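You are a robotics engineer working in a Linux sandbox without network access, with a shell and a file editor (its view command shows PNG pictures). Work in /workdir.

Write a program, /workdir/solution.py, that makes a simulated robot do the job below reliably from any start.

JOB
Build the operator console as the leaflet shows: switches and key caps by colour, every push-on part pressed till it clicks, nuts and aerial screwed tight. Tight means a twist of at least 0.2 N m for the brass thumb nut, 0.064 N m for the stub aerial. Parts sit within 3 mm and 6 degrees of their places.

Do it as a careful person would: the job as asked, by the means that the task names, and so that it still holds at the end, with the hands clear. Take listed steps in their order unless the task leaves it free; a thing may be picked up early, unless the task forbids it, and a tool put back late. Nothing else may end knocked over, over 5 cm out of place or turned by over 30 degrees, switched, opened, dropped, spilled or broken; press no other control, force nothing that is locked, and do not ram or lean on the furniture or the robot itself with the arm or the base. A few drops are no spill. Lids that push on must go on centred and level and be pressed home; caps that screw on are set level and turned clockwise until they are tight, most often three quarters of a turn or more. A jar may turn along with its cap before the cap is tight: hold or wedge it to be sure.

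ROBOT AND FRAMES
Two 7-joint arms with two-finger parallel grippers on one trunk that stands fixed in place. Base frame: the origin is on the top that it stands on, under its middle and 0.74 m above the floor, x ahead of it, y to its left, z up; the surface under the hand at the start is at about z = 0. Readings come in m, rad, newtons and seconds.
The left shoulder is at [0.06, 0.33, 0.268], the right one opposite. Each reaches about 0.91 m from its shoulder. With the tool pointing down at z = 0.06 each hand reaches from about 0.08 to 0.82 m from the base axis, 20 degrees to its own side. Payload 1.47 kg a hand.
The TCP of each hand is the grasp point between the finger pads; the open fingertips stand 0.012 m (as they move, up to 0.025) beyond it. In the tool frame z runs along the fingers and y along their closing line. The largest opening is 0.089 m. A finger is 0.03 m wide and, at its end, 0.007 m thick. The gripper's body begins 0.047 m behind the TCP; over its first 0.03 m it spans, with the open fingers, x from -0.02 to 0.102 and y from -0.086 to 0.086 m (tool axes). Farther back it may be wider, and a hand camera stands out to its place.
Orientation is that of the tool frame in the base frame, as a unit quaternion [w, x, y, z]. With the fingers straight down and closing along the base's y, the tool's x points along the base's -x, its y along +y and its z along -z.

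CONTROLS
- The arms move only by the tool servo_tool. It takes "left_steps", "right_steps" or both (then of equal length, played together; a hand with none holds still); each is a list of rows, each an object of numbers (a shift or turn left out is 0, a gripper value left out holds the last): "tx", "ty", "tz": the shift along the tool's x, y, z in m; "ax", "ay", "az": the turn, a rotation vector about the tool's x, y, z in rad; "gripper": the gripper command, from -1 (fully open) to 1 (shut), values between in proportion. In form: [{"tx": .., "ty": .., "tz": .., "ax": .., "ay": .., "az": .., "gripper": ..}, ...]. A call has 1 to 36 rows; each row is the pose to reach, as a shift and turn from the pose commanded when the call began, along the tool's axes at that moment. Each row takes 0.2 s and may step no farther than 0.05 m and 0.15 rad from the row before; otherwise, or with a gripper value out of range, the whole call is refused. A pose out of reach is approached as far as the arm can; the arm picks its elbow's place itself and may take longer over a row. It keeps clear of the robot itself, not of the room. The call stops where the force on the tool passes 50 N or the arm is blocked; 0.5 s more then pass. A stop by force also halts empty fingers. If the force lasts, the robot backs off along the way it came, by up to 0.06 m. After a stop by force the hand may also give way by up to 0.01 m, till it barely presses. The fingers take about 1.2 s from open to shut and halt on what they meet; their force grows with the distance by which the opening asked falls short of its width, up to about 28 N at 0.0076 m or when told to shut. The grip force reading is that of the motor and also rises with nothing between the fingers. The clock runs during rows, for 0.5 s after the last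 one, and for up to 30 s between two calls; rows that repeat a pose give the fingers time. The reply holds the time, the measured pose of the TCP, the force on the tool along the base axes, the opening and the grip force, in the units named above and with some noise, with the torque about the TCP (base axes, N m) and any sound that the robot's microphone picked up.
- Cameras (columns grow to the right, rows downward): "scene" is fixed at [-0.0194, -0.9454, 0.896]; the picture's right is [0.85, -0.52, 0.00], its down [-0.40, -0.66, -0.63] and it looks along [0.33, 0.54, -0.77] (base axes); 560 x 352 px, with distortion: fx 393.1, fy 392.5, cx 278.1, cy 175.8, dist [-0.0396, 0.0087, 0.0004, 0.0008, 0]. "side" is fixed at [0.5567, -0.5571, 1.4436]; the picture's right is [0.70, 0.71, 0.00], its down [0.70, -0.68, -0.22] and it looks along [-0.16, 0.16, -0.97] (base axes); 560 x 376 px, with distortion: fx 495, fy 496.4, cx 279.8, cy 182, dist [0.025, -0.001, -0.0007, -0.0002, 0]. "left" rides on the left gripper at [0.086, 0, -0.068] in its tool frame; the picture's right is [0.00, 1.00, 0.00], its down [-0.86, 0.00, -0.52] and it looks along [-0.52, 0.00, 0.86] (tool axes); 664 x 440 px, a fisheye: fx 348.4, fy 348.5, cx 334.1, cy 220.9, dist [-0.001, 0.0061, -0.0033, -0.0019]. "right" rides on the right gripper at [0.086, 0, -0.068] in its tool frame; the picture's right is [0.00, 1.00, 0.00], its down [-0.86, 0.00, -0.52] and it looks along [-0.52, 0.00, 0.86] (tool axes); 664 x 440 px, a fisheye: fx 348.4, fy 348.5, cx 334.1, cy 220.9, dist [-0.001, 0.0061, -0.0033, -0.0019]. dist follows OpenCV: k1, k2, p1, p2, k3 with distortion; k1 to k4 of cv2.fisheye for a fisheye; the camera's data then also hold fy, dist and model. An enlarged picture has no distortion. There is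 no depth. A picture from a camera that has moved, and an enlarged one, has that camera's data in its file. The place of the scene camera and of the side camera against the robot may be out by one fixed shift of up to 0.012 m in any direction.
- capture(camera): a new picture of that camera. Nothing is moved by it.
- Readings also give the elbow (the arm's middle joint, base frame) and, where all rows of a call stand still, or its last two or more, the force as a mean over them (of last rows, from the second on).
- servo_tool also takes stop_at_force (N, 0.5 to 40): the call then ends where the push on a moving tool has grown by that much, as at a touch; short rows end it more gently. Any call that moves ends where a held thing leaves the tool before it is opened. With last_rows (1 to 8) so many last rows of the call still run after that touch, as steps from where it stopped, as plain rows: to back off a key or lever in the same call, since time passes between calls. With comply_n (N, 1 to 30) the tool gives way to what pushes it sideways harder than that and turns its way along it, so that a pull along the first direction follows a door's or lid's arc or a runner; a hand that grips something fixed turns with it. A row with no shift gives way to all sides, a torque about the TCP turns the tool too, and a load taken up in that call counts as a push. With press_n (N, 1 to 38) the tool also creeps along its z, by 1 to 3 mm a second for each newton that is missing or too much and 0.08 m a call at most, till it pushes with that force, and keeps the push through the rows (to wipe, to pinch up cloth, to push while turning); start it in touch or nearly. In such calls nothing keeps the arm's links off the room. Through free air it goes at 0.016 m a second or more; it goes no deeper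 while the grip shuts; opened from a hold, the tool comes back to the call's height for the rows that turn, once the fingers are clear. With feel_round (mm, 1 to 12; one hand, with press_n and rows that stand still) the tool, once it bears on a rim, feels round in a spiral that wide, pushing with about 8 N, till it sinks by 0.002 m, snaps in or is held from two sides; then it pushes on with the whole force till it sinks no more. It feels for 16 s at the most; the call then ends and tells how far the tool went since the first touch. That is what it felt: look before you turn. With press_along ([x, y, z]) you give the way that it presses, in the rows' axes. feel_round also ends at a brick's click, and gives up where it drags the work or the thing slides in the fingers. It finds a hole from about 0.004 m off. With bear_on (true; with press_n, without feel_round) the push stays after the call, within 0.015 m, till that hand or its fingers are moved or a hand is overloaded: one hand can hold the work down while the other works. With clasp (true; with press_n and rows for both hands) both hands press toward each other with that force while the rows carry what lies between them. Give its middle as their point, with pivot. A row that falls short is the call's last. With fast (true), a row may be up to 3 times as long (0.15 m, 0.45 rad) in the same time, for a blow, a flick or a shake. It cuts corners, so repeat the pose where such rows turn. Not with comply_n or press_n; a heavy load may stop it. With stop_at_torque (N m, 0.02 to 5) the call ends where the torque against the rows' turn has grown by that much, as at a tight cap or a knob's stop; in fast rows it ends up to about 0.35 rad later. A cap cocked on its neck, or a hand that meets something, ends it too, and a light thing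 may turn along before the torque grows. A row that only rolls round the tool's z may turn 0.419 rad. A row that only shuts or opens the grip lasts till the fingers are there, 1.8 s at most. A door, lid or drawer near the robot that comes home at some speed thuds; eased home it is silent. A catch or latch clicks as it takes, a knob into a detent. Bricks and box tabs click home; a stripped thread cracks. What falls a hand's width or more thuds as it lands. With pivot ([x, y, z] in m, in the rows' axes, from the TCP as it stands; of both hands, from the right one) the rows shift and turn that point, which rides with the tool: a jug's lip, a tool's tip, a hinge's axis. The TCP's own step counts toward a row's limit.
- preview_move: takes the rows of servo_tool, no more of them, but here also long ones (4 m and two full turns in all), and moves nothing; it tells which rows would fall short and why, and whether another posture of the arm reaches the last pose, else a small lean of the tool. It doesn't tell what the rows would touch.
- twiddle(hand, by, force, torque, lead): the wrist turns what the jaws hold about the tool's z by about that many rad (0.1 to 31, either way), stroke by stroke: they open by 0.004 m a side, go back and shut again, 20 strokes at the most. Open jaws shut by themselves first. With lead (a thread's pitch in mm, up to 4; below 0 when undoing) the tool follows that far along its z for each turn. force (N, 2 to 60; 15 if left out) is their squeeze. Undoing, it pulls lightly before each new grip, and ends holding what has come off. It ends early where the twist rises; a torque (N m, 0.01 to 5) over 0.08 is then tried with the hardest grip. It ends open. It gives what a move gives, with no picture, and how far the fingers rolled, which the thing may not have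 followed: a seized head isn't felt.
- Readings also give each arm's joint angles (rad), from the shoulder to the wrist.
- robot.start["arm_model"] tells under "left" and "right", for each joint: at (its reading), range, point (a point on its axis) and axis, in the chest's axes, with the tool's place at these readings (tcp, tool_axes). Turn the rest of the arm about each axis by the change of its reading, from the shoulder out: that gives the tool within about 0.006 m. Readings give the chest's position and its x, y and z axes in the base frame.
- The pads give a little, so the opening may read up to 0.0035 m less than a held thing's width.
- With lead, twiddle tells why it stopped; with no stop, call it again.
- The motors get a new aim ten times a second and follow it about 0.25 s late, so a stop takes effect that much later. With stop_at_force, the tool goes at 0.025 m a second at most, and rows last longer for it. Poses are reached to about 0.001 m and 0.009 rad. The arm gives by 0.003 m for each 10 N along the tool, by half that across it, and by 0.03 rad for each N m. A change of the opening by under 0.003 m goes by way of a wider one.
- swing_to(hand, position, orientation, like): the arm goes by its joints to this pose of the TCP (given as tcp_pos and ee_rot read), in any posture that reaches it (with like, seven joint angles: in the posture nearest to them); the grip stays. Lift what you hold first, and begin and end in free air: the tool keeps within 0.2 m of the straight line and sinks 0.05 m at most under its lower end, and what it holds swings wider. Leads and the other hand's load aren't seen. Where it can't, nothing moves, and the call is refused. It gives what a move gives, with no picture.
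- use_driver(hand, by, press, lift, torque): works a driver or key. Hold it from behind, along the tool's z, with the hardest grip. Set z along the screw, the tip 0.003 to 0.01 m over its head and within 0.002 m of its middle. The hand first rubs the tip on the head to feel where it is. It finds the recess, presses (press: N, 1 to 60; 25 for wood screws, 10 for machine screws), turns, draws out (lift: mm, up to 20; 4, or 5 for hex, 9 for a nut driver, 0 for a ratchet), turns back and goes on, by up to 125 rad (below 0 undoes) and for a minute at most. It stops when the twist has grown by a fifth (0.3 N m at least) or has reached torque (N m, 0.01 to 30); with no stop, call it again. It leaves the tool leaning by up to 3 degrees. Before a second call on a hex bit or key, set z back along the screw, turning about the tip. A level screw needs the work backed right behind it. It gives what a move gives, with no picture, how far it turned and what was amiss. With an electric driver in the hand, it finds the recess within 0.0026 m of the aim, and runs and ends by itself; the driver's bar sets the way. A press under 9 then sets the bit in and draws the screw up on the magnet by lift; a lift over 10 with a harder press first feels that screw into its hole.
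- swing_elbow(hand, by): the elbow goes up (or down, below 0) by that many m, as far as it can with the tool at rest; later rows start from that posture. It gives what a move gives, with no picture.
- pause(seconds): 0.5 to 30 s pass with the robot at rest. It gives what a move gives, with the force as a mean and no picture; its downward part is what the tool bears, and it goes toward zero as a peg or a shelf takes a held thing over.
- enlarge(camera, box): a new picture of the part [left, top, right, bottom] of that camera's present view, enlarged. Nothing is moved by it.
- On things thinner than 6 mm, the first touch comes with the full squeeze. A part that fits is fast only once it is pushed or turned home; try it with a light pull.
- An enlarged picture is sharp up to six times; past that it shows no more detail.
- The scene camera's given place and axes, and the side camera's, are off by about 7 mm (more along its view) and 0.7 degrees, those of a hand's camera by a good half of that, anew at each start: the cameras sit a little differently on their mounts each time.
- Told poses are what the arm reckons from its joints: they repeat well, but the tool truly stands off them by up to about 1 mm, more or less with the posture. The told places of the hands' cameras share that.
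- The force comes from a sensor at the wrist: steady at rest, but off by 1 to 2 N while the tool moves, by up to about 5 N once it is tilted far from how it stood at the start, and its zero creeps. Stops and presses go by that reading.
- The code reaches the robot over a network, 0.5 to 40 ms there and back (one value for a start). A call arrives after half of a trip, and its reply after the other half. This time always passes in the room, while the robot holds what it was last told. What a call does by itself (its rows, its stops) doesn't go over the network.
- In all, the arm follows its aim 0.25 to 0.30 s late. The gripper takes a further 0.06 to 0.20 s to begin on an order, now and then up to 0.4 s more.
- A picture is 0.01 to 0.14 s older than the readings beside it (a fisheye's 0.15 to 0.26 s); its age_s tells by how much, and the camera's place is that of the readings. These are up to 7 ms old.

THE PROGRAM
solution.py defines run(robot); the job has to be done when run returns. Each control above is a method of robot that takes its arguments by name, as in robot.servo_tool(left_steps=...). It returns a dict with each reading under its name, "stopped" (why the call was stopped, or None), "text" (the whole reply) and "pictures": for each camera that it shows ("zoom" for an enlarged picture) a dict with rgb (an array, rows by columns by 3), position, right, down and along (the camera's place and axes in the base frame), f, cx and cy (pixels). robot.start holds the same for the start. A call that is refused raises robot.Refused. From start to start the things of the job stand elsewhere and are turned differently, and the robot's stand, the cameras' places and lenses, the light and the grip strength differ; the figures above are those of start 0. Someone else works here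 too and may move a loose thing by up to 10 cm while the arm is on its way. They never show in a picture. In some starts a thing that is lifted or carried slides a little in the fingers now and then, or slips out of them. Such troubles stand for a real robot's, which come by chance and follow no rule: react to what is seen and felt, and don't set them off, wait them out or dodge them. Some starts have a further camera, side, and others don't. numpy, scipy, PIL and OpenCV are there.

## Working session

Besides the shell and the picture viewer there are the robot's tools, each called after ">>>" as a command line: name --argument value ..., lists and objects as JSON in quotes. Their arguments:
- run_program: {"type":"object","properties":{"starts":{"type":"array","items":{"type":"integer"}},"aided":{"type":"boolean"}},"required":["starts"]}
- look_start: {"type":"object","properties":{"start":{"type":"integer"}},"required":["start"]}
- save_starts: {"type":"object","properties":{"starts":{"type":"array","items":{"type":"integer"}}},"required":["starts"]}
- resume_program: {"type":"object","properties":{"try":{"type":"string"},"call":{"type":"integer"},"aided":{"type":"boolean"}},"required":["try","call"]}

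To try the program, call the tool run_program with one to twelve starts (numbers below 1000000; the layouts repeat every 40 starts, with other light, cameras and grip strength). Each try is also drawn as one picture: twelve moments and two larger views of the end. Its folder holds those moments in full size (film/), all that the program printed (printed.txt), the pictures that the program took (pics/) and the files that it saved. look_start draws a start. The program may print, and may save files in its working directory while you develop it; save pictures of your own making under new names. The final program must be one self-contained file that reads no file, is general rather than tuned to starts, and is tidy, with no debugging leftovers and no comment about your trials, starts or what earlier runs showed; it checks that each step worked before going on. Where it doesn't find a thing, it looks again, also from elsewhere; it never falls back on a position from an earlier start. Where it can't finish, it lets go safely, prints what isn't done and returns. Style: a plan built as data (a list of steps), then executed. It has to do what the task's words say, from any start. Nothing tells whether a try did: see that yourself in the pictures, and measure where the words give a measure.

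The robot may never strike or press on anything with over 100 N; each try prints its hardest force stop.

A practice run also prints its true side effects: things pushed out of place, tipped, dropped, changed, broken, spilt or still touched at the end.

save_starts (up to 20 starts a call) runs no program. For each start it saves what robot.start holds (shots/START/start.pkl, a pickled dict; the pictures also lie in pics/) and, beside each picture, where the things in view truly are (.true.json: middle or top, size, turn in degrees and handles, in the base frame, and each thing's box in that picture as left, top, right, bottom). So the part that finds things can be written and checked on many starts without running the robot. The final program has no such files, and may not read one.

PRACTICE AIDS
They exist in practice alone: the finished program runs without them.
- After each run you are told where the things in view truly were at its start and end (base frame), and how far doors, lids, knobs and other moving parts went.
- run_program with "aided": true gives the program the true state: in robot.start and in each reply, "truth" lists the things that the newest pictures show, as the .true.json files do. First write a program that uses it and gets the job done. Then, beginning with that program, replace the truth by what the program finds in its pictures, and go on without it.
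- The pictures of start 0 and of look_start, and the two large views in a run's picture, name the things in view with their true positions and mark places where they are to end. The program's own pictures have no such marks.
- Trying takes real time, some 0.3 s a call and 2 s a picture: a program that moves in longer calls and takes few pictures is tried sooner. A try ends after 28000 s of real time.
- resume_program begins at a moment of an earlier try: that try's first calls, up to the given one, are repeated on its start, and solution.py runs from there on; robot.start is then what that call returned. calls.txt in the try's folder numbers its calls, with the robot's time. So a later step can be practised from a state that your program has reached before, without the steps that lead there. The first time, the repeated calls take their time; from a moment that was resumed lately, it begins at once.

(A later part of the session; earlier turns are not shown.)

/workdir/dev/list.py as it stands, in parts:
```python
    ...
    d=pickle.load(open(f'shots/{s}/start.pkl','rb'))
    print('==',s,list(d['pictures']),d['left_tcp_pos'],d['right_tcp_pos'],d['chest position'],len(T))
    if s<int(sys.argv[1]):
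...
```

View /workdir/tmp/a.png

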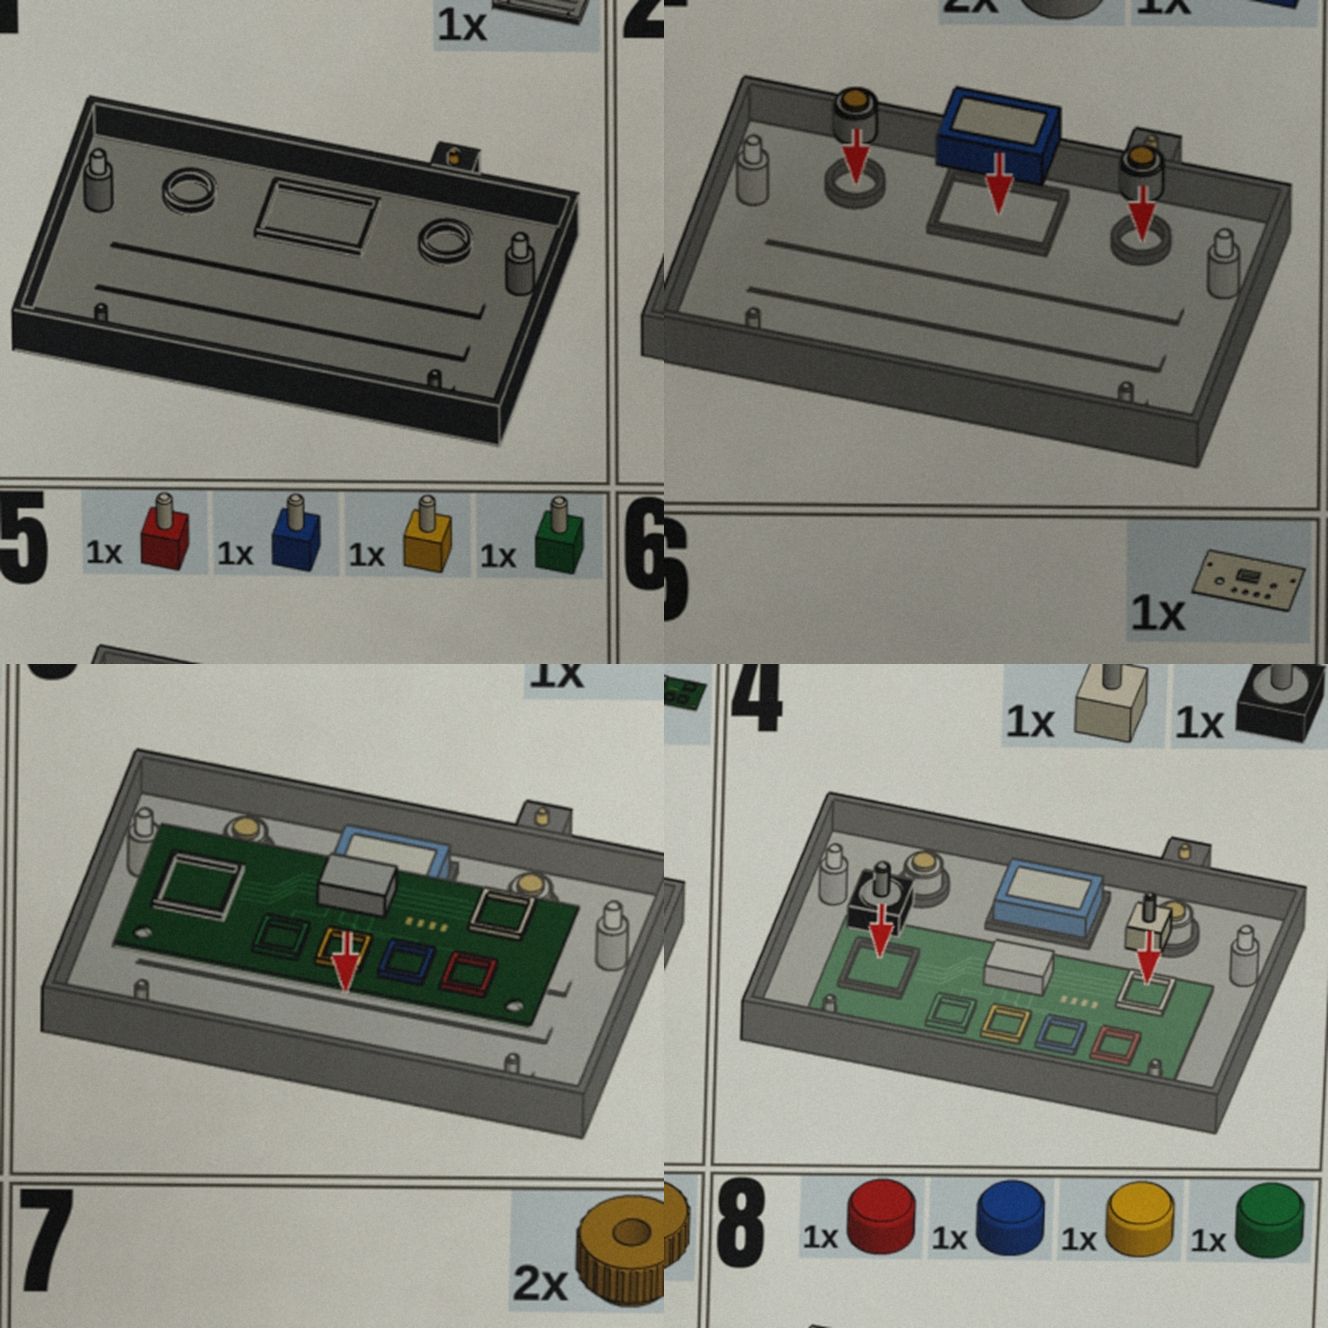

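View /workdir/tmp/b.png

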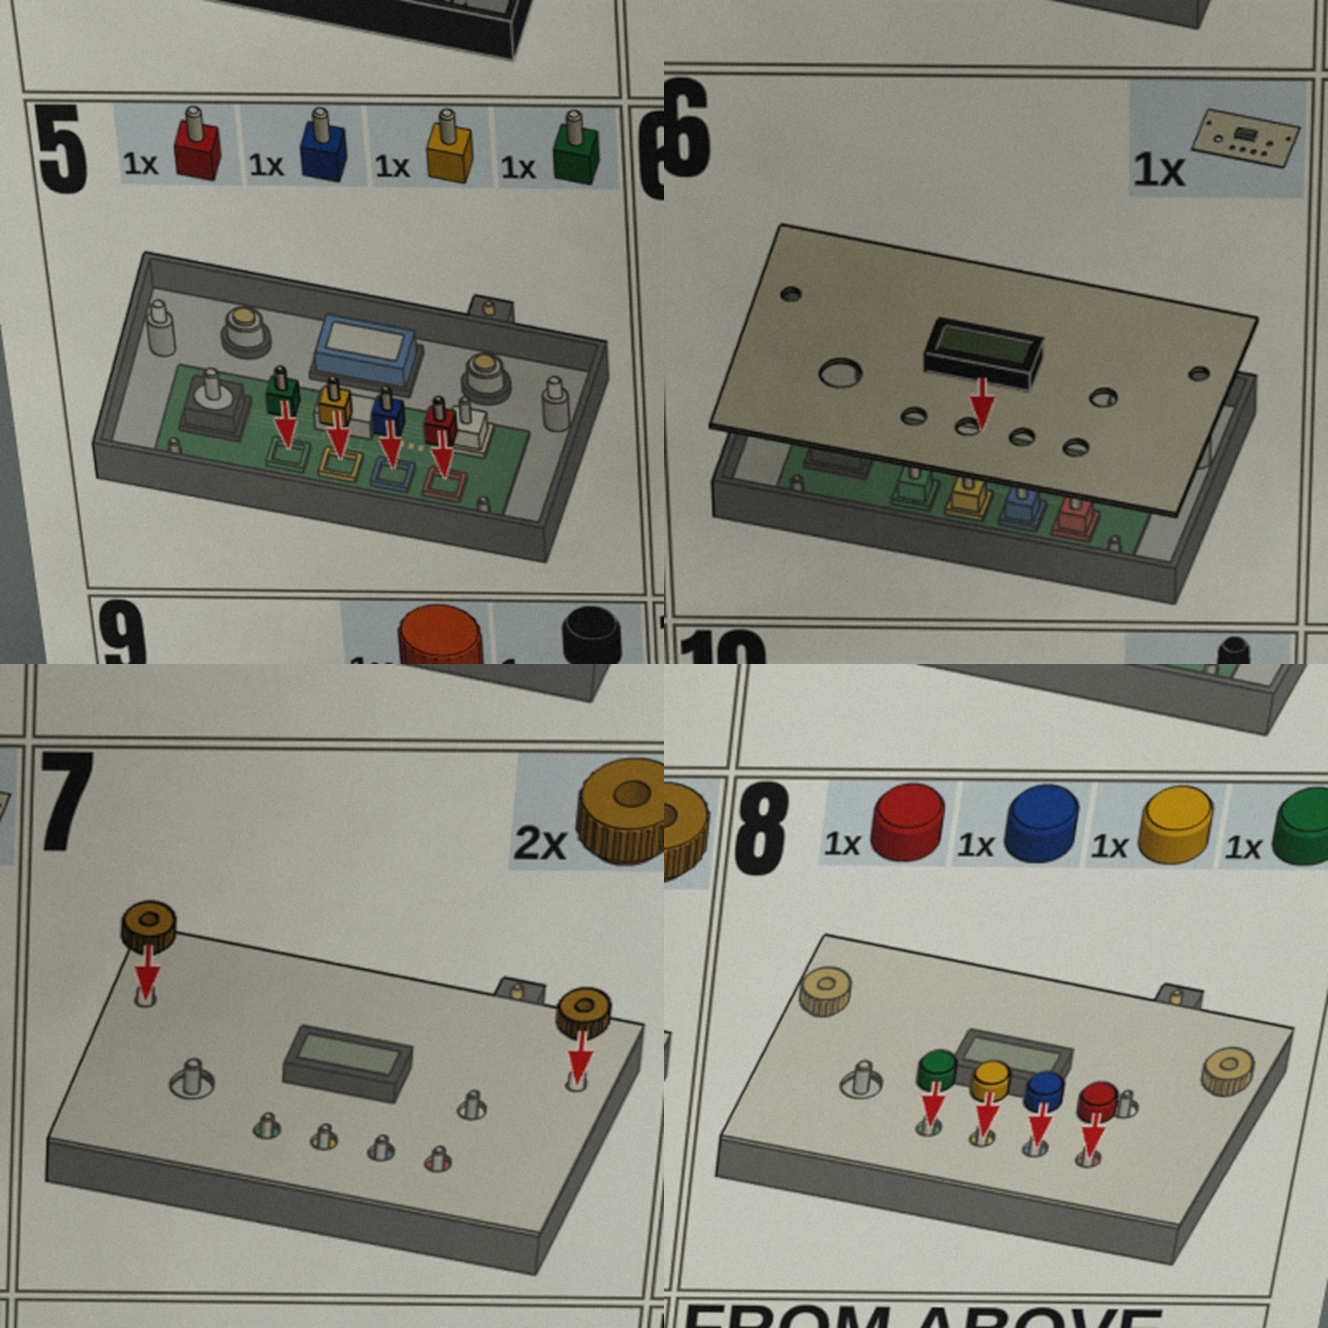

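View /workdir/tmp/c.png

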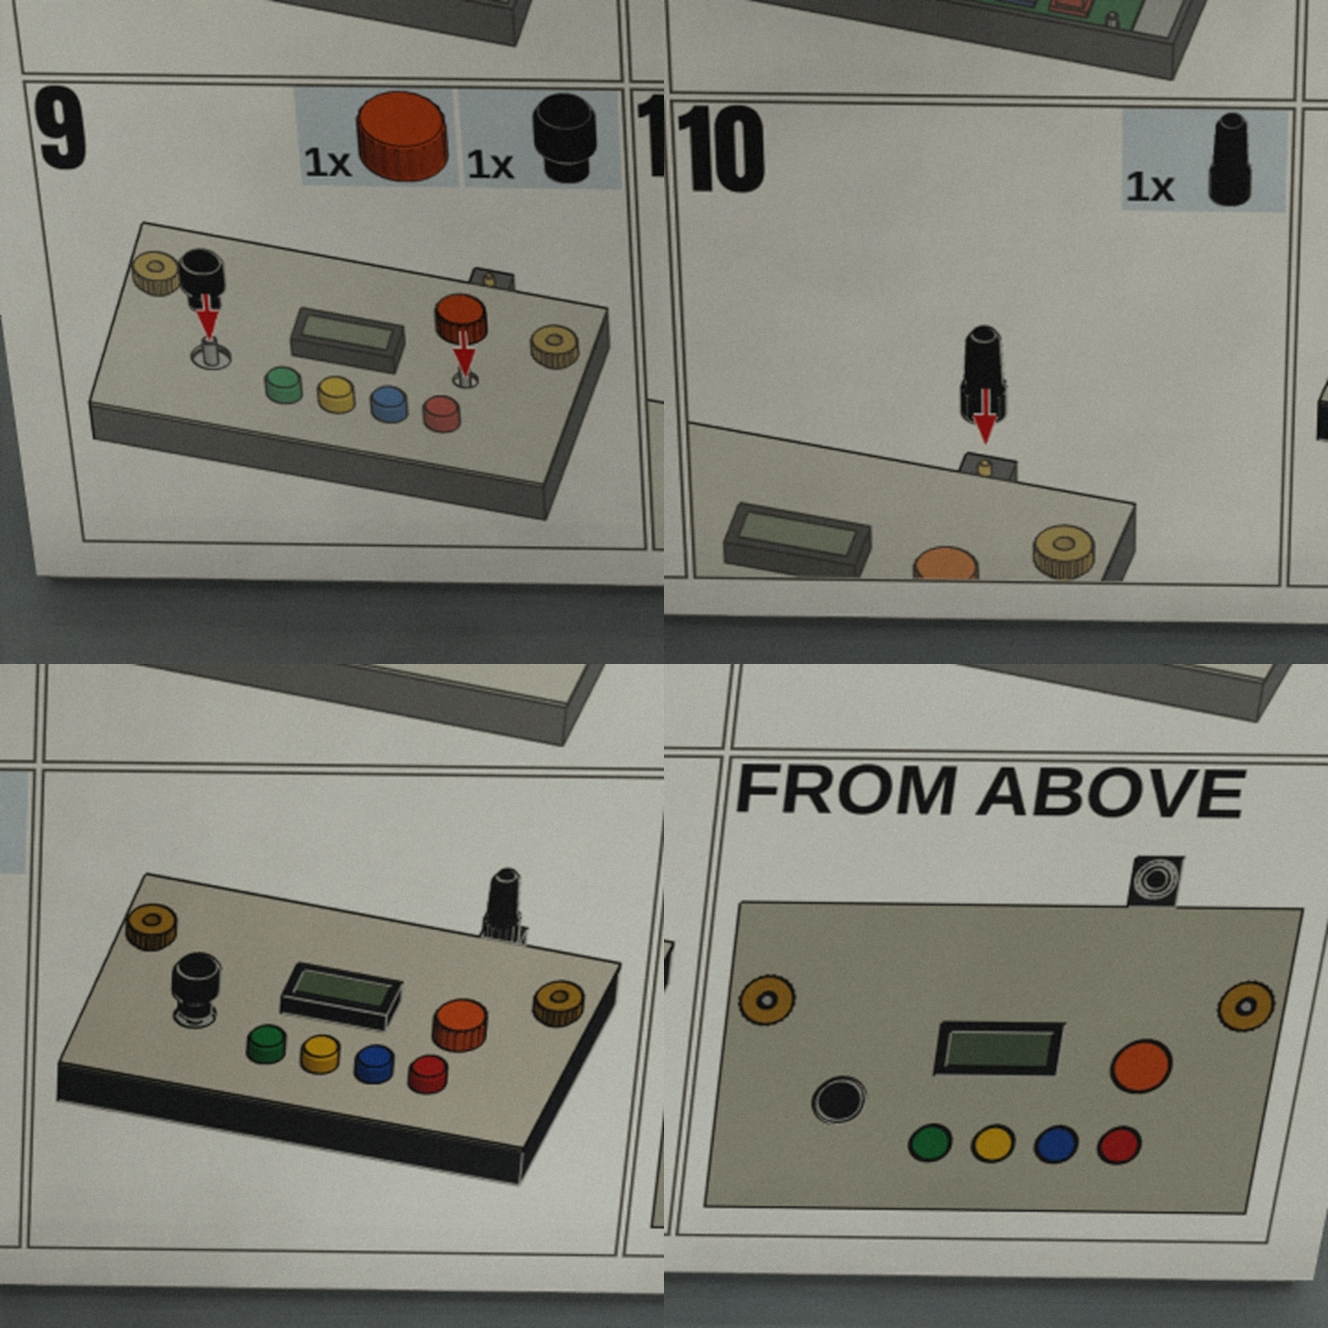

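View /workdir/tmp/m_side_0.png

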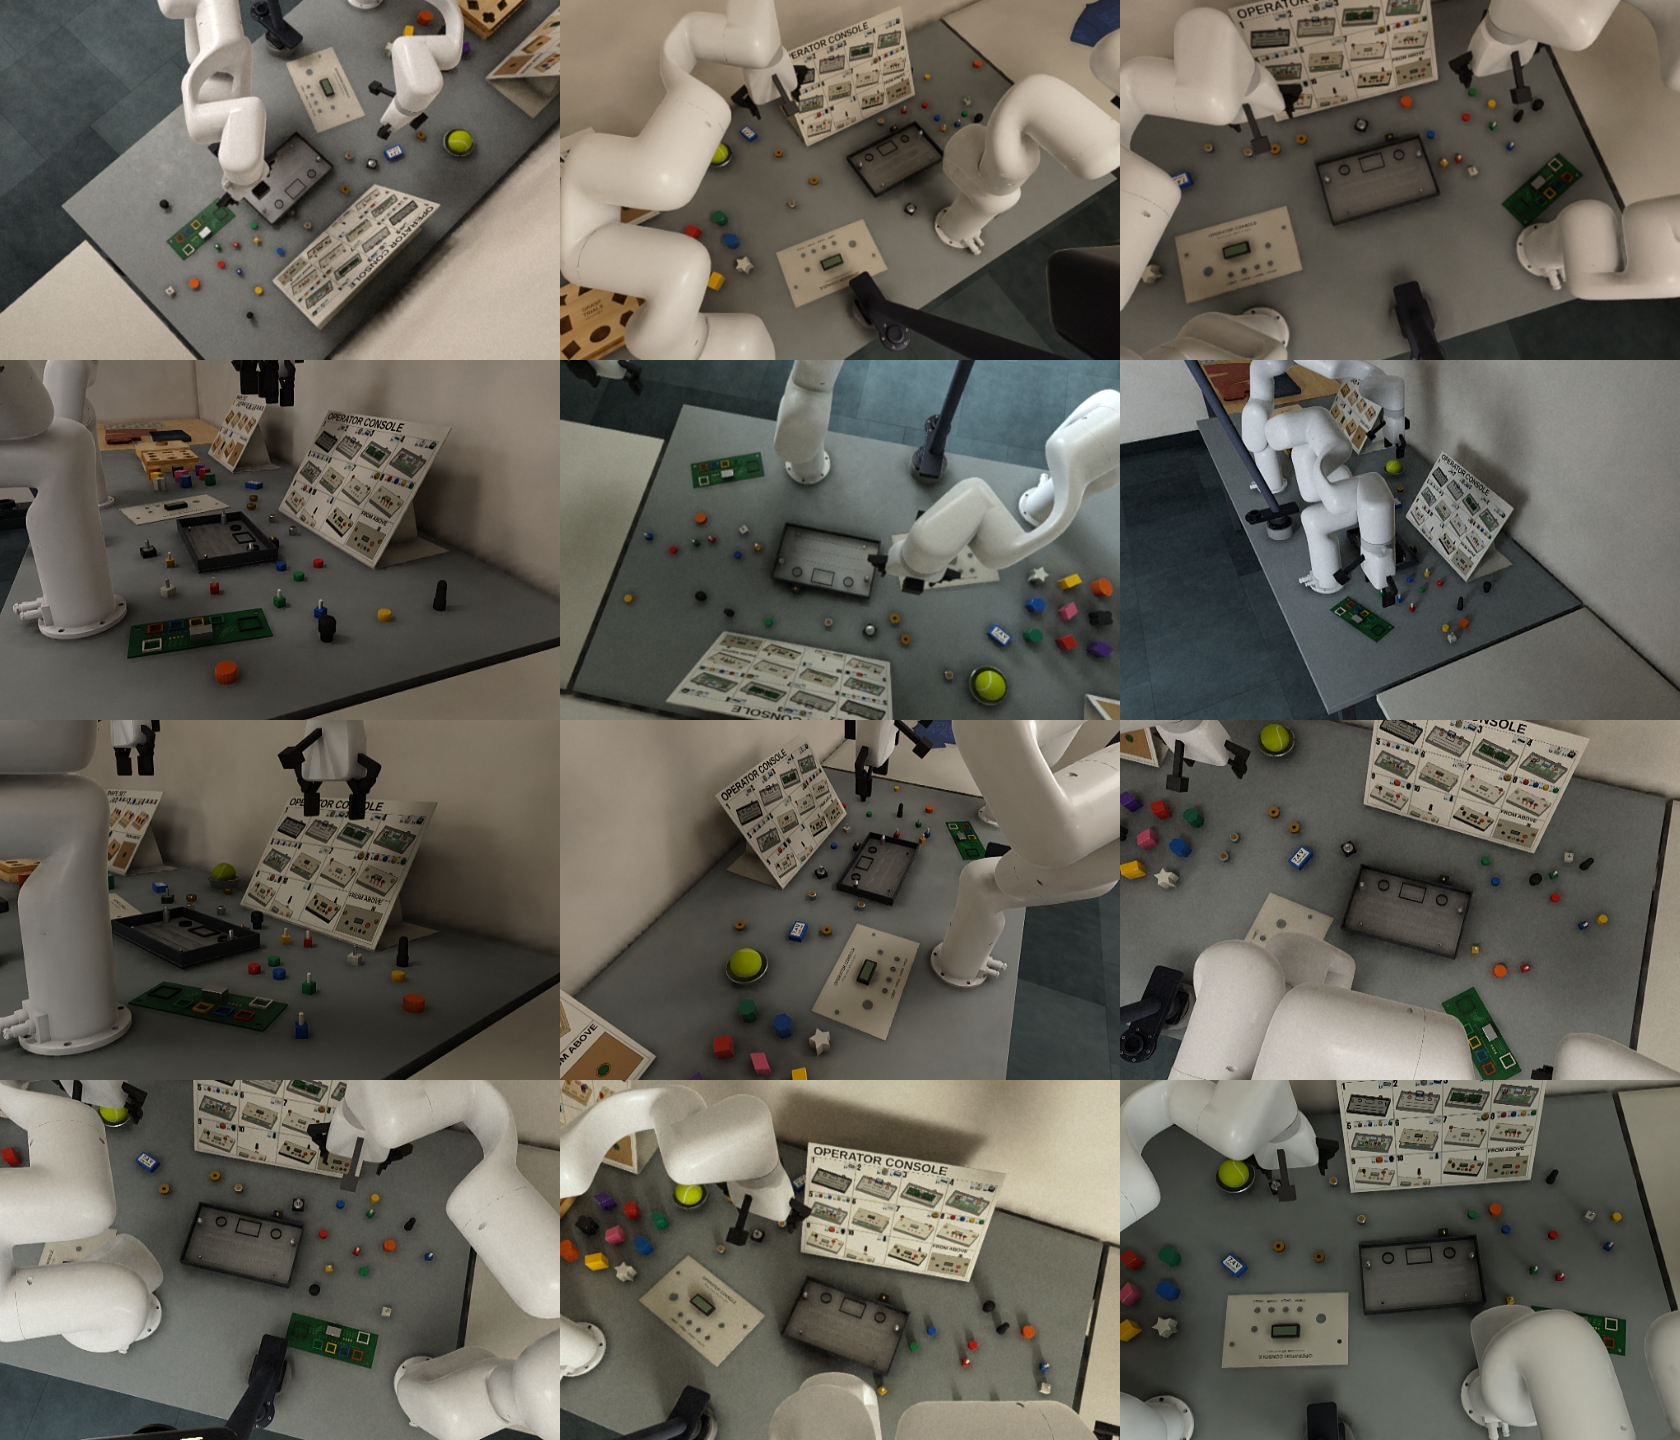

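```bash
cd /workdir; cat > dev/truth.py <<'E'
import json,glob,pickle
def truth(s):
    T={}
    for f in glob.glob(f'/workdir/shots/{s%40}/pics/*.true.json'):
        for t in json.load(open(f))['things']:
            T[(t['name'],tuple(t['centre']))]=t
    return list(T.values())
E
python3 - <<'E'
import sys; sys.path.insert(0,'/workdir/dev')
from truth import truth
import collections,numpy as np
D=collections.defaultdict(list);S=collections.defaultdict(set)
for s in range(40):
    for t in truth(s):
        D[t['name']].append(t['centre']+[t['yaw'],t['tilt']]); S[t['name']].add(tuple(t['size']))
for k,v in D.items():
    v=np.array(v); 
    dl=np.hypot(v[:,0]-.06,v[:,1]-.33); dr=np.hypot(v[:,0]-.06,v[:,1]+.33)
    print(k,len(v),v.min(0),v.max(0),S[k],'L',dl.min().round(2),dl.max().round(2),'R',dr.min().round(2),dr.max().round(2))
E
```

```text
battery pack 40 [ 3.53e-01 -1.44e-01  1.00e-02 -1.79e+02  0.00e+00] [6.73e-01 5.62e-01 1.00e-02 1.79e+02 0.00e+00] {(0.05, 0.032, 0.019)} L 0.3 0.76 R 0.38 0.97
circuit board 40 [ 6.20e-02 -6.67e-01  9.00e-03 -1.75e+02  0.00e+00] [ 2.82e-01 -1.16e-01  9.00e-03  1.73e+02  0.00e+00] {(0.2, 0.08, 0.017)} L 0.45 1.02 R 0.12 0.4
face plate 40 [ 1.13e-01 -1.64e-01  9.00e-03 -1.75e+02  0.00e+00] [3.36e-01 5.11e-01 9.00e-03 1.76e+02 0.00e+00] {(0.26, 0.16, 0.017)} L 0.16 0.5 R 0.19 0.84
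rumble motor 80 [ 1.01e-01 -4.47e-01  1.10e-02 -1.77e+02  0.00e+00] [6.63e-01 5.57e-01 1.10e-02 1.79e+02 0.00e+00] {(0.02, 0.02, 0.022)} L 0.2 0.89 R 0.13 0.94
brass thumb nut 80 [ 3.55e-01 -2.27e-01  8.00e-03 -1.74e+02  0.00e+00] [6.77e-01 4.47e-01 8.00e-03 1.80e+02 0.00e+00] {(0.026, 0.026, 0.016)} L 0.32 0.69 R 0.33 0.92
joystick module 40 [ 1.62e-01 -3.01e-01  1.80e-02 -1.68e+02  0.00e+00] [5.93e-01 3.56e-01 1.80e-02 1.55e+02 0.00e+00] {(0.028, 0.028, 0.036)} L 0.21 0.76 R 0.14 0.82
joystick grip 40 [ 1.50e-01 -7.99e-01  1.90e-02 -1.75e+02  0.00e+00] [ 6.58e-01 -5.40e-02  1.90e-02  1.62e+02  0.00e+00] {(0.025, 0.025, 0.037)} L 0.41 1.19 R 0.14 0.67
encoder module 40 [ 1.16e-01 -7.79e-01  1.70e-02 -1.79e+02  0.00e+00] [ 6.80e-01 -2.00e-02  1.70e-02  1.72e+02  0.00e+00] {(0.019, 0.019, 0.033)} L 0.36 1.18 R 0.13 0.68
speed knob 40 [ 2.10e-01 -7.98e-01  8.00e-03 -1.69e+02  0.00e+00] [6.63e-01 1.09e-01 8.00e-03 1.67e+02 0.00e+00] {(0.028, 0.028, 0.016)} L 0.47 1.22 R 0.2 0.65
green key switch 40 [ 1.89e-01 -7.76e-01  1.60e-02 -1.77e+02  0.00e+00] [ 5.11e-01 -8.40e-02  1.60e-02  1.78e+02  0.00e+00] {(0.015, 0.015, 0.031)} L 0.49 1.15 R 0.18 0.59
green key cap 40 [ 2.89e-01 -7.14e-01  7.00e-03 -1.68e+02  0.00e+00] [ 5.26e-01 -6.60e-02  7.00e-03  1.74e+02  0.00e+00] {(0.02, 0.02, 0.013)} L 0.54 1.13 R 0.26 0.57
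yellow key switch 40 [ 1.66e-01 -6.38e-01  1.60e-02 -1.56e+02  0.00e+00] [ 5.27e-01 -1.50e-02  1.60e-02  1.54e+02  0.00e+00] {(0.015, 0.015, 0.031)} L 0.46 0.99 R 0.12 0.53
yellow key cap 40 [ 2.04e-01 -8.39e-01  7.00e-03 -1.76e+02  0.00e+00] [ 5.73e-01 -1.44e-01  7.00e-03  1.20e+02  0.00e+00] {(0.02, 0.02, 0.013)} L 0.55 1.23 R 0.24 0.66
blue key switch 40 [ 2.27e-01 -8.86e-01  1.60e-02 -1.75e+02  0.00e+00] [ 4.52e-01 -1.30e-01  1.60e-02  1.62e+02  0.00e+00] {(0.015, 0.015, 0.031)} L 0.5 1.27 R 0.25 0.66
```

```bash
cd /workdir; cat > dev/cam.py <<'E'
import numpy as np, cv2, json, pickle
def load(path):
    p=json.load(open(path[:-4]+'.json')); p={k:(np.array(v) if isinstance(v,list) else v) for k,v in p.items()}
    p['rgb']=cv2.imread(path)[:,:,::-1].copy(); return p
def proj(p,P):
    d=np.asarray(P,float)-p['position']; x,y,z=d@p['right'],d@p['down'],d@p['along']
    m=p.get('model'); fy=p.get('fy',p['f'])
    if m=='fisheye':
        r=np.hypot(x,y)+1e-12; t=np.arctan2(r,z); k=p['dist']; td=t*(1+k[0]*t**2+k[1]*t**4+k[2]*t**6+k[3]*t**8)
        u,v=x/r*td,y/r*td; u=np.where(t>1.3,9,u)
    else:
        u,v=x/z,y/z
        if m=='radial':
            k=p['dist']; r2=u*u+v*v; g=1+k[0]*r2+k[1]*r2**2+k[4]*r2**3
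            u,v=u*g+2*k[2]*u*v+k[3]*(r2+2*u*u),v*g+k[2]*(r2+2*v*v)+2*k[3]*u*v
            u=np.where(r2>1.5,9,u)
        u=np.where(z<=0,9,u)
    return np.stack([u*p['f']+p['cx'],v*fy+p['cy']],-1)
def ortho(p,x0,x1,y0,y1,res,z=0.):
    xs=np.arange(x1,x0,-res); ys=np.arange(y1,y0,-res)
    X,Y=np.meshgrid(xs,ys,indexing='ij'); uv=proj(p,np.stack([X,Y,X*0+z],-1)).astype(np.float32)
    return cv2.remap(p['rgb'],uv[...,0],uv[...,1],cv2.INTER_LINEAR)
E
python3 - <<'E'
import sys; sys.path.insert(0,'/workdir/dev')
from cam import *
ims=[]
for s in range(40):
    d=pickle.load(open(f'/workdir/shots/{s}/start.pkl','rb'))
    c=min(['scene','side'],key=lambda c:d['pictures'][c]['along'][2])
    im=ortho(d['pictures'][c],-0.15,0.85,-0.95,0.7,0.004).copy()
    f=lambda x,y:(int((0.7-y)/.004),int((0.85-x)/.004))
    for y in(.33,-.33): cv2.circle(im,f(.06,y),16,(255,0,0),1); cv2.circle(im,f(.06,y),int(.71/.004),(255,255,0),1)
    cv2.putText(im,str(s),(2,20),0,.7,(255,255,0),2)
    ims.append(im)
for k in (0,20):
    cv2.imwrite(f'/workdir/tmp/o{k}.png',np.vstack([np.hstack(ims[i:i+4]) for i in range(k,k+20,4)])[:,:,::-1])
E
```

```text
(no output)
```

View /workdir/tmp/o0.png

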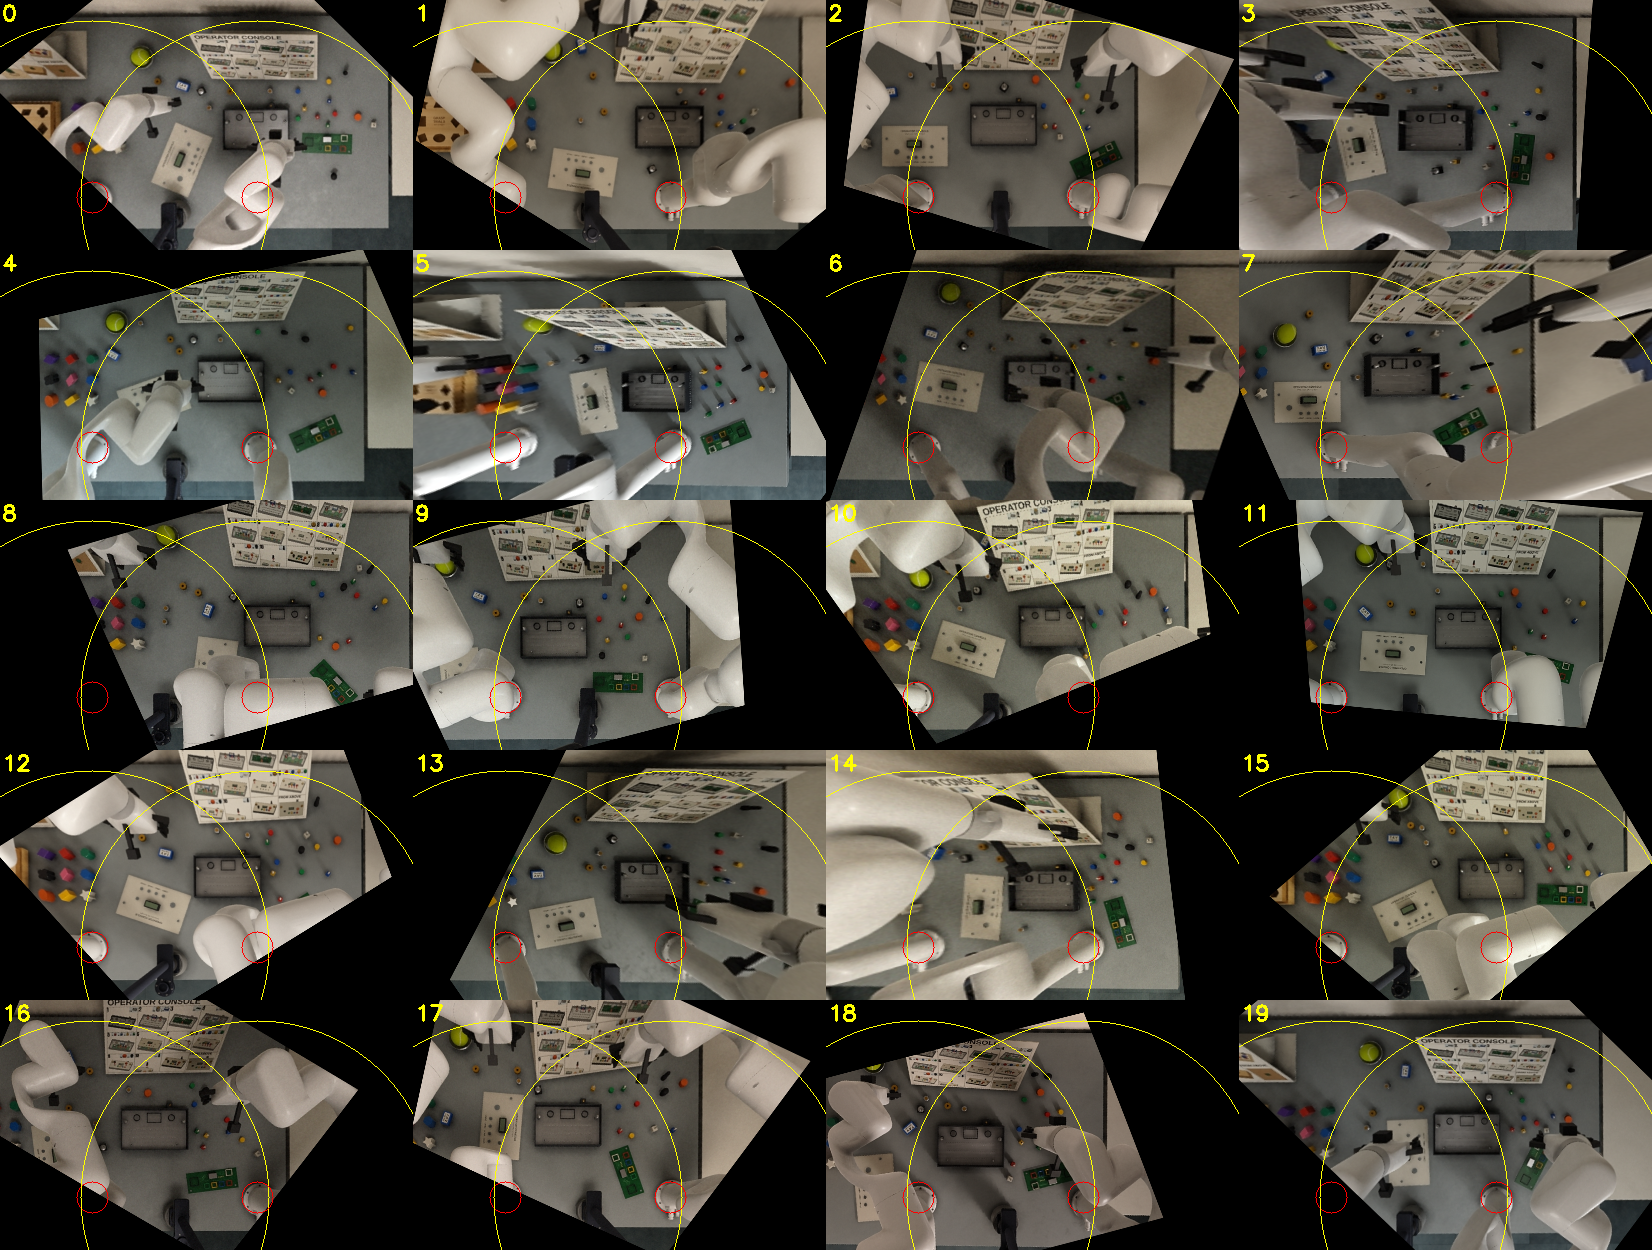

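View /workdir/tmp/o20.png

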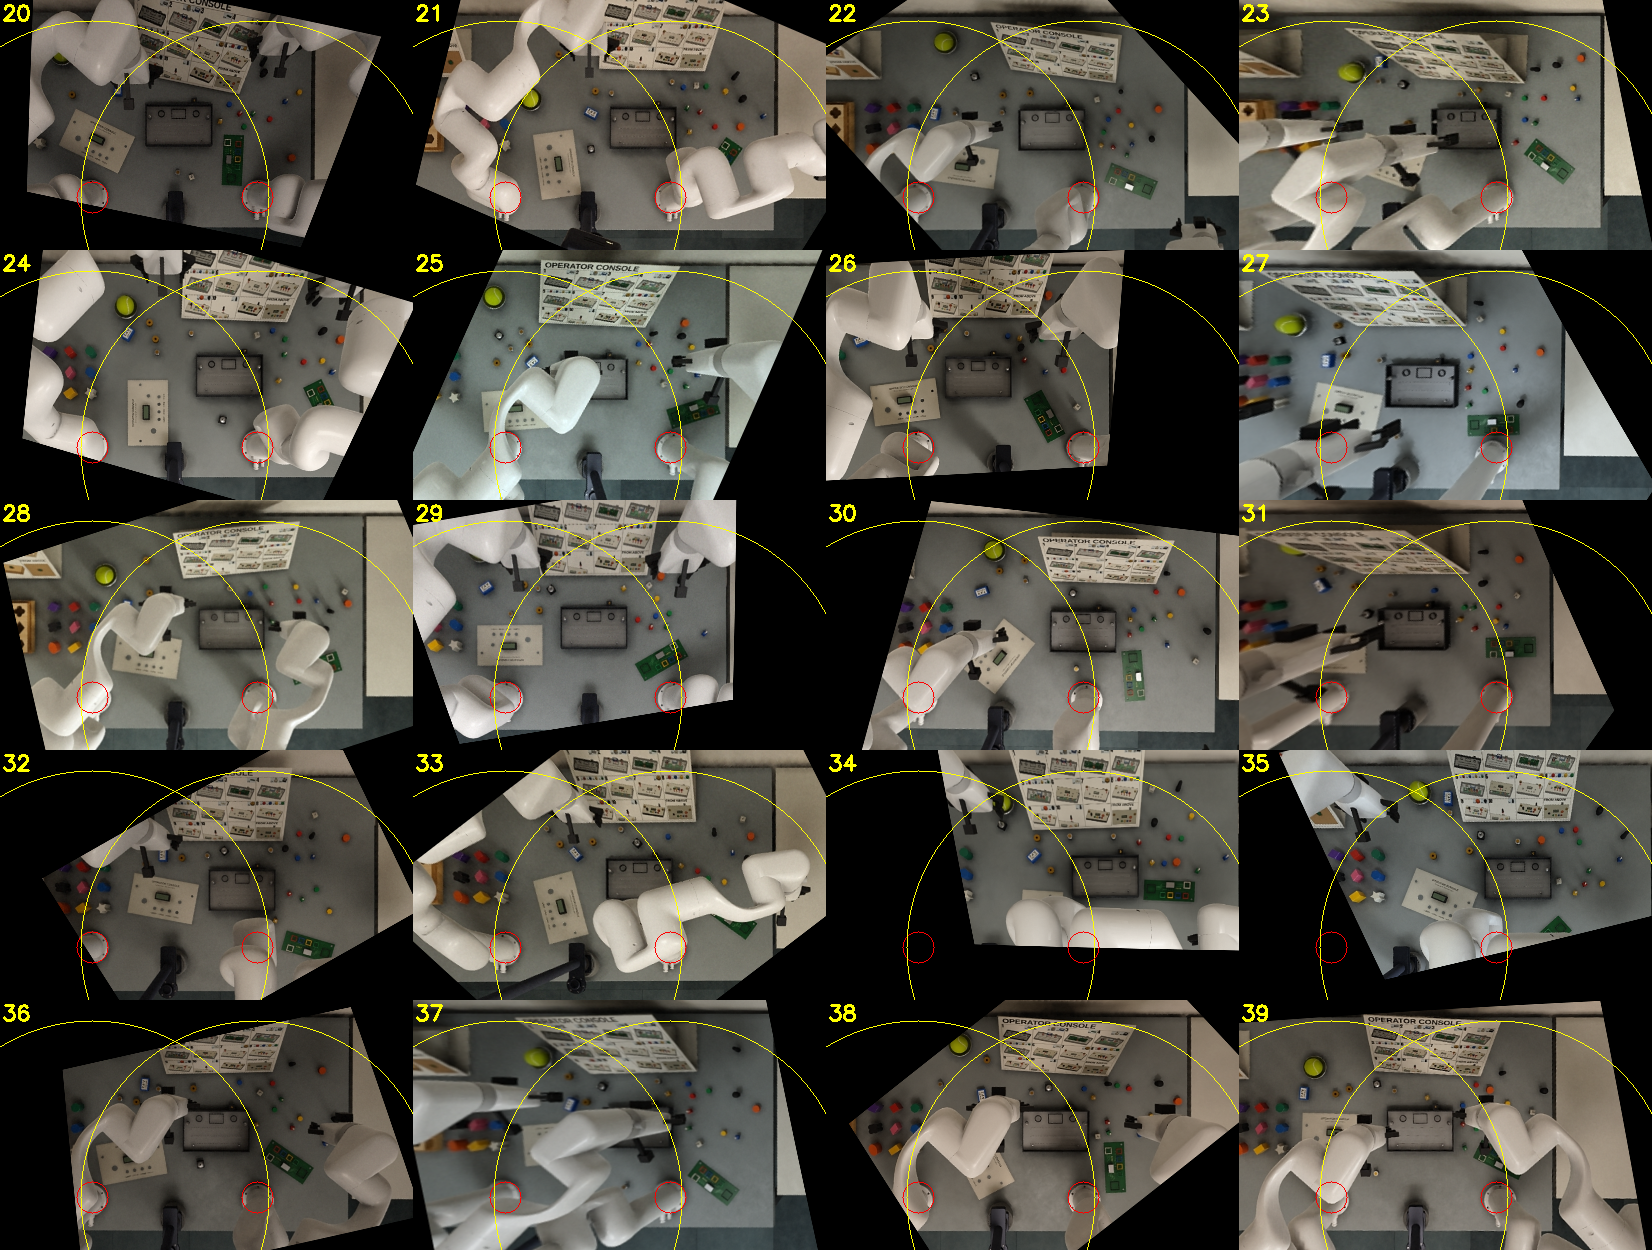

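```bash
cd /workdir; cat > dev/mot.py <<'E'
import numpy as np, cv2, time, pickle
from scipy.spatial.transform import Rotation as Rot
from cam import proj
def wrap(a): return (a+np.pi)%(2*np.pi)-np.pi
def rz(a): c,s=np.cos(a),np.sin(a); return np.array([[c,-s,0],[s,c,0],[0,0,1.]])
def ry(a): c,s=np.cos(a),np.sin(a); return np.array([[c,0,s],[0,1,0],[-s,0,c]])
DOWN=np.diag([-1.,1,-1])
def att(h,pitch=0.): return rz(h)@ry(pitch)@DOWN
def quat(R): x,y,z,w=Rot.from_matrix(R).as_quat(); return [w,x,y,z]
def mat(q): return Rot.from_quat([q[1],q[2],q[3],q[0]]).as_matrix()
class Kin:
    def __init__(s,m,chest):
        s.at=np.array(m['at']); s.rng=np.array(m['range']); s.pt=np.array(m['point'])+chest; s.ax=np.array(m['axis']); s.ax/=np.linalg.norm(s.ax,axis=1)[:,None]
        s.tcp=np.array(m['tcp'])+chest; s.R=np.array(m['tool_axes']).T
    def fk(s,q):
        R=np.eye(3);t=np.zeros(3);P=[];A=[]
        rs=Rot.from_rotvec(s.ax*(q-s.at)[:,None]).as_matrix()
        for i in range(7):
            P.append(R@s.pt[i]+t);A.append(R@s.ax[i])
            t=t+R@(s.pt[i]-rs[i]@s.pt[i]); R=R@rs[i]
        return R@s.tcp+t,R@s.R,np.array(P),np.array(A)
    def ik(s,p,R,q):
        q=np.array(q,float)
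        for it in range(60):
            p0,R0,P,A=s.fk(q); e=np.r_[p-p0,0.3*Rot.from_matrix(R@R0.T).as_rotvec()]
            if np.linalg.norm(e)<2e-4: return q
            J=np.vstack([np.cross(A,p0-P).T,0.3*A.T]); J=J*np.array([1,1,.3,1,1,1,1])
            d=J.T@np.linalg.solve(J@J.T+1e-4*np.eye(6),e)*np.array([1,1,.3,1,1,1,1]); d*=min(1,.4/np.abs(d).max())
            q=np.clip(q+d,s.rng[:,0]+.05,s.rng[:,1]-.05)
        return None
class Arm:
    def __init__(s,robot,name):
        s.r=robot;s.n=name;s.last=robot.start; s.sg=1 if name=='left' else -1
        s.kin=Kin(robot.start['arm_model'][name],np.array([0,0,.268])) if 'arm_model' in robot.start else Kin(pickle.load(open('/workdir/shots/0/start.pkl','rb'))['arm_model'][name],np.array([0,0,.268]))
        s.sh=np.array([.06,.33*s.sg])
    def g(s,k): return np.array(s.last[s.n+'_'+k])
    p=property(lambda s:s.g('tcp_pos')); R=property(lambda s:mat(s.g('ee_rot'))); q=property(lambda s:s.g('joint angles'))
    F=property(lambda s:s.g('ft_force')); w=property(lambda s:float(s.g('gripper_width')))
    def say(s,tag=''):
        t=s.last['text']; extra=[l for l in t.split('\n') if not l.startswith(('left_','right_','chest','time_s'))]
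        print(f"[{s.last['time_s']:.1f}] {tag} p={s.p} rv={np.degrees(Rot.from_matrix(s.R@DOWN).as_rotvec()).round(1)} F={s.F} T={s.g('ft_torque')} w={s.w} gf={s.g('grasp_force')} stop={s.last['stopped']} {extra}")
    def servo(s,rows,**k):
        s.last=s.r.servo_tool(**{s.n+'_steps':rows},**k); return s.last
    def move(s,p=None,R=None,step=.04,turn=.13,grip=None,hold=0,**k):
        p0,R0=s.p,s.R; p=p0 if p is None else np.array(p,float); R=R0 if R is None else R
        d=R0.T@(p-p0); a=Rot.from_matrix(R0.T@R).as_rotvec()
        n=int(max(1,np.ceil(np.linalg.norm(d)/step),np.ceil(np.linalg.norm(a)/turn)))
        n=min(n,36-hold)
        rows=[dict(zip(('tx','ty','tz','ax','ay','az'),map(float,np.r_[d,a]*i/n))) for i in list(range(1,n+1))+[n]*hold]
        if grip is not None:
            for r in rows: r['gripper']=grip
        return s.servo(rows,**k)
    def exact(s,p,R,**k):
        s.move(p,R,**k)
        for i in range(3):
            if np.linalg.norm(s.p-p)<.00025 and Rot.from_matrix(s.R.T@R).magnitude()<.004: break
            s.move(p,R)
    def like(s,p,R):
        az=np.arctan2(p[1]-s.sh[1],p[0]-s.sh[0]); h=np.arctan2(-R[1,0],-R[0,0])
        best=None
        for q3 in (0,.3,-.3,.7,-.7):
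            q7=s.sg*wrap(h-az-np.pi)
            q=s.kin.ik(np.array(p),R,[-s.sg*az-q3,0,q3,1.9,0,1.3,np.clip(q7,-2.9,2.9)])
            if q is not None: return q
    def swing(s,p,R):
        q=s.like(p,R)
        s.last=s.r.swing_to(hand=s.n,position=[float(x) for x in p],orientation=[float(x) for x in quat(R)],**({} if q is None else dict(like=[float(x) for x in q])))
        return q
    def grip(s,g): return s.servo([{'gripper':float(g)}])
    def opening(s,w): return s.grip(np.clip(1-2*w/.0887,-1,1))
    def told(s):
        R=s.R; a=np.radians(31.15)
        return dict(position=s.p+R@[.087,0,-.0685],right=R[:,1],down=R@[-np.cos(a),0,-np.sin(a)],along=R@[-np.sin(a),0,np.cos(a)],**s.lens)
    def zoom(s,pts,tag='',pad=4):
        if not hasattr(s,'lens'):
            p=s.r.start['pictures'].get(s.n) or s.r.capture(camera=s.n)['pictures'][s.n]
            s.lens={k:p[k] for k in('f','fy','cx','cy','dist','model')}
        uv=proj(s.told(),np.array(pts)); b=np.r_[uv.min(0)-pad,uv.max(0)+pad]; b=np.clip(b,0,[664,440,664,440])
        r=s.r.enlarge(camera=s.n,box=[int(x) for x in b]); p=r['pictures']['zoom']; p.update(tcp=s.p,R=s.R,tag=tag,hand=s.n,w=s.w,q=s.q); LOG.append(p); return p
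LOG=[]
def around(c,r,h=0.): return [np.array(c)+[a*r,b*r,z] for a,b in((1,0),(-1,0),(0,1),(0,-1)) for z in(0,h)]
def save(): pickle.dump(LOG,open('log.pkl','wb'))
E
cat > solution.py <<'E'
import sys; sys.path.insert(0,'/workdir/dev')
from mot import *
def view(a,c,h,z,r,tag,pitch=0.,ht=.03,ahead=None):
    R=att(h,pitch); cam=R@[.087,0,-.0685]; al=R@[-.517,0,.856]
    if ahead is None: p=np.array(c)-al*(z+cam[2]-c[2])/-al[2]-cam
    else: p=np.array([c[0]-ahead*np.cos(h),c[1]-ahead*np.sin(h),z])
    t=time.time(); q=a.swing(p,R); a.say(tag); print('   like',None if q is None else q.round(2),a.q,'want',p.round(4),round(time.time()-t,1))
    a.move(hold=1); t=time.time(); a.zoom(around(c,r,ht),tag); print('   pic',round(time.time()-t,1))
def run(robot):
    L,Rr=Arm(robot,'left'),Arm(robot,'right')
    L.move(L.p+[0,0,.08]); L.swing([.35,.45,.3],att(-1.2))
    Rr.last=L.last
    S=[.35,-.325,0]
    for h in (.5,1.57,3.14,-1.57,-.5):
        view(Rr,S,h,.17,.15,'shell')
        view(Rr,S,h,.2,.15,'shelltop',pitch=.54)
    B=[.275,-.595,0]
    for h in (0,1.57,3.14,-1.57):
        view(Rr,B,h,.13,.11,'board',ht=.015)
    view(Rr,B,0,.15,.11,'boardtop',pitch=.54,ht=.015)
    Rr.move(Rr.p+[0,0,.08])
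    P=[.212,-.014,0]
    for h in (-.4,2.0,3.14):
        view(Rr,P,h+0,.17,.16,'plate',ht=.015,ahead=0.03)
    view(Rr,P,2.74,.22,.16,'platetop',pitch=.54,ht=.015)
    save()
E
```

```text
(no output)
```

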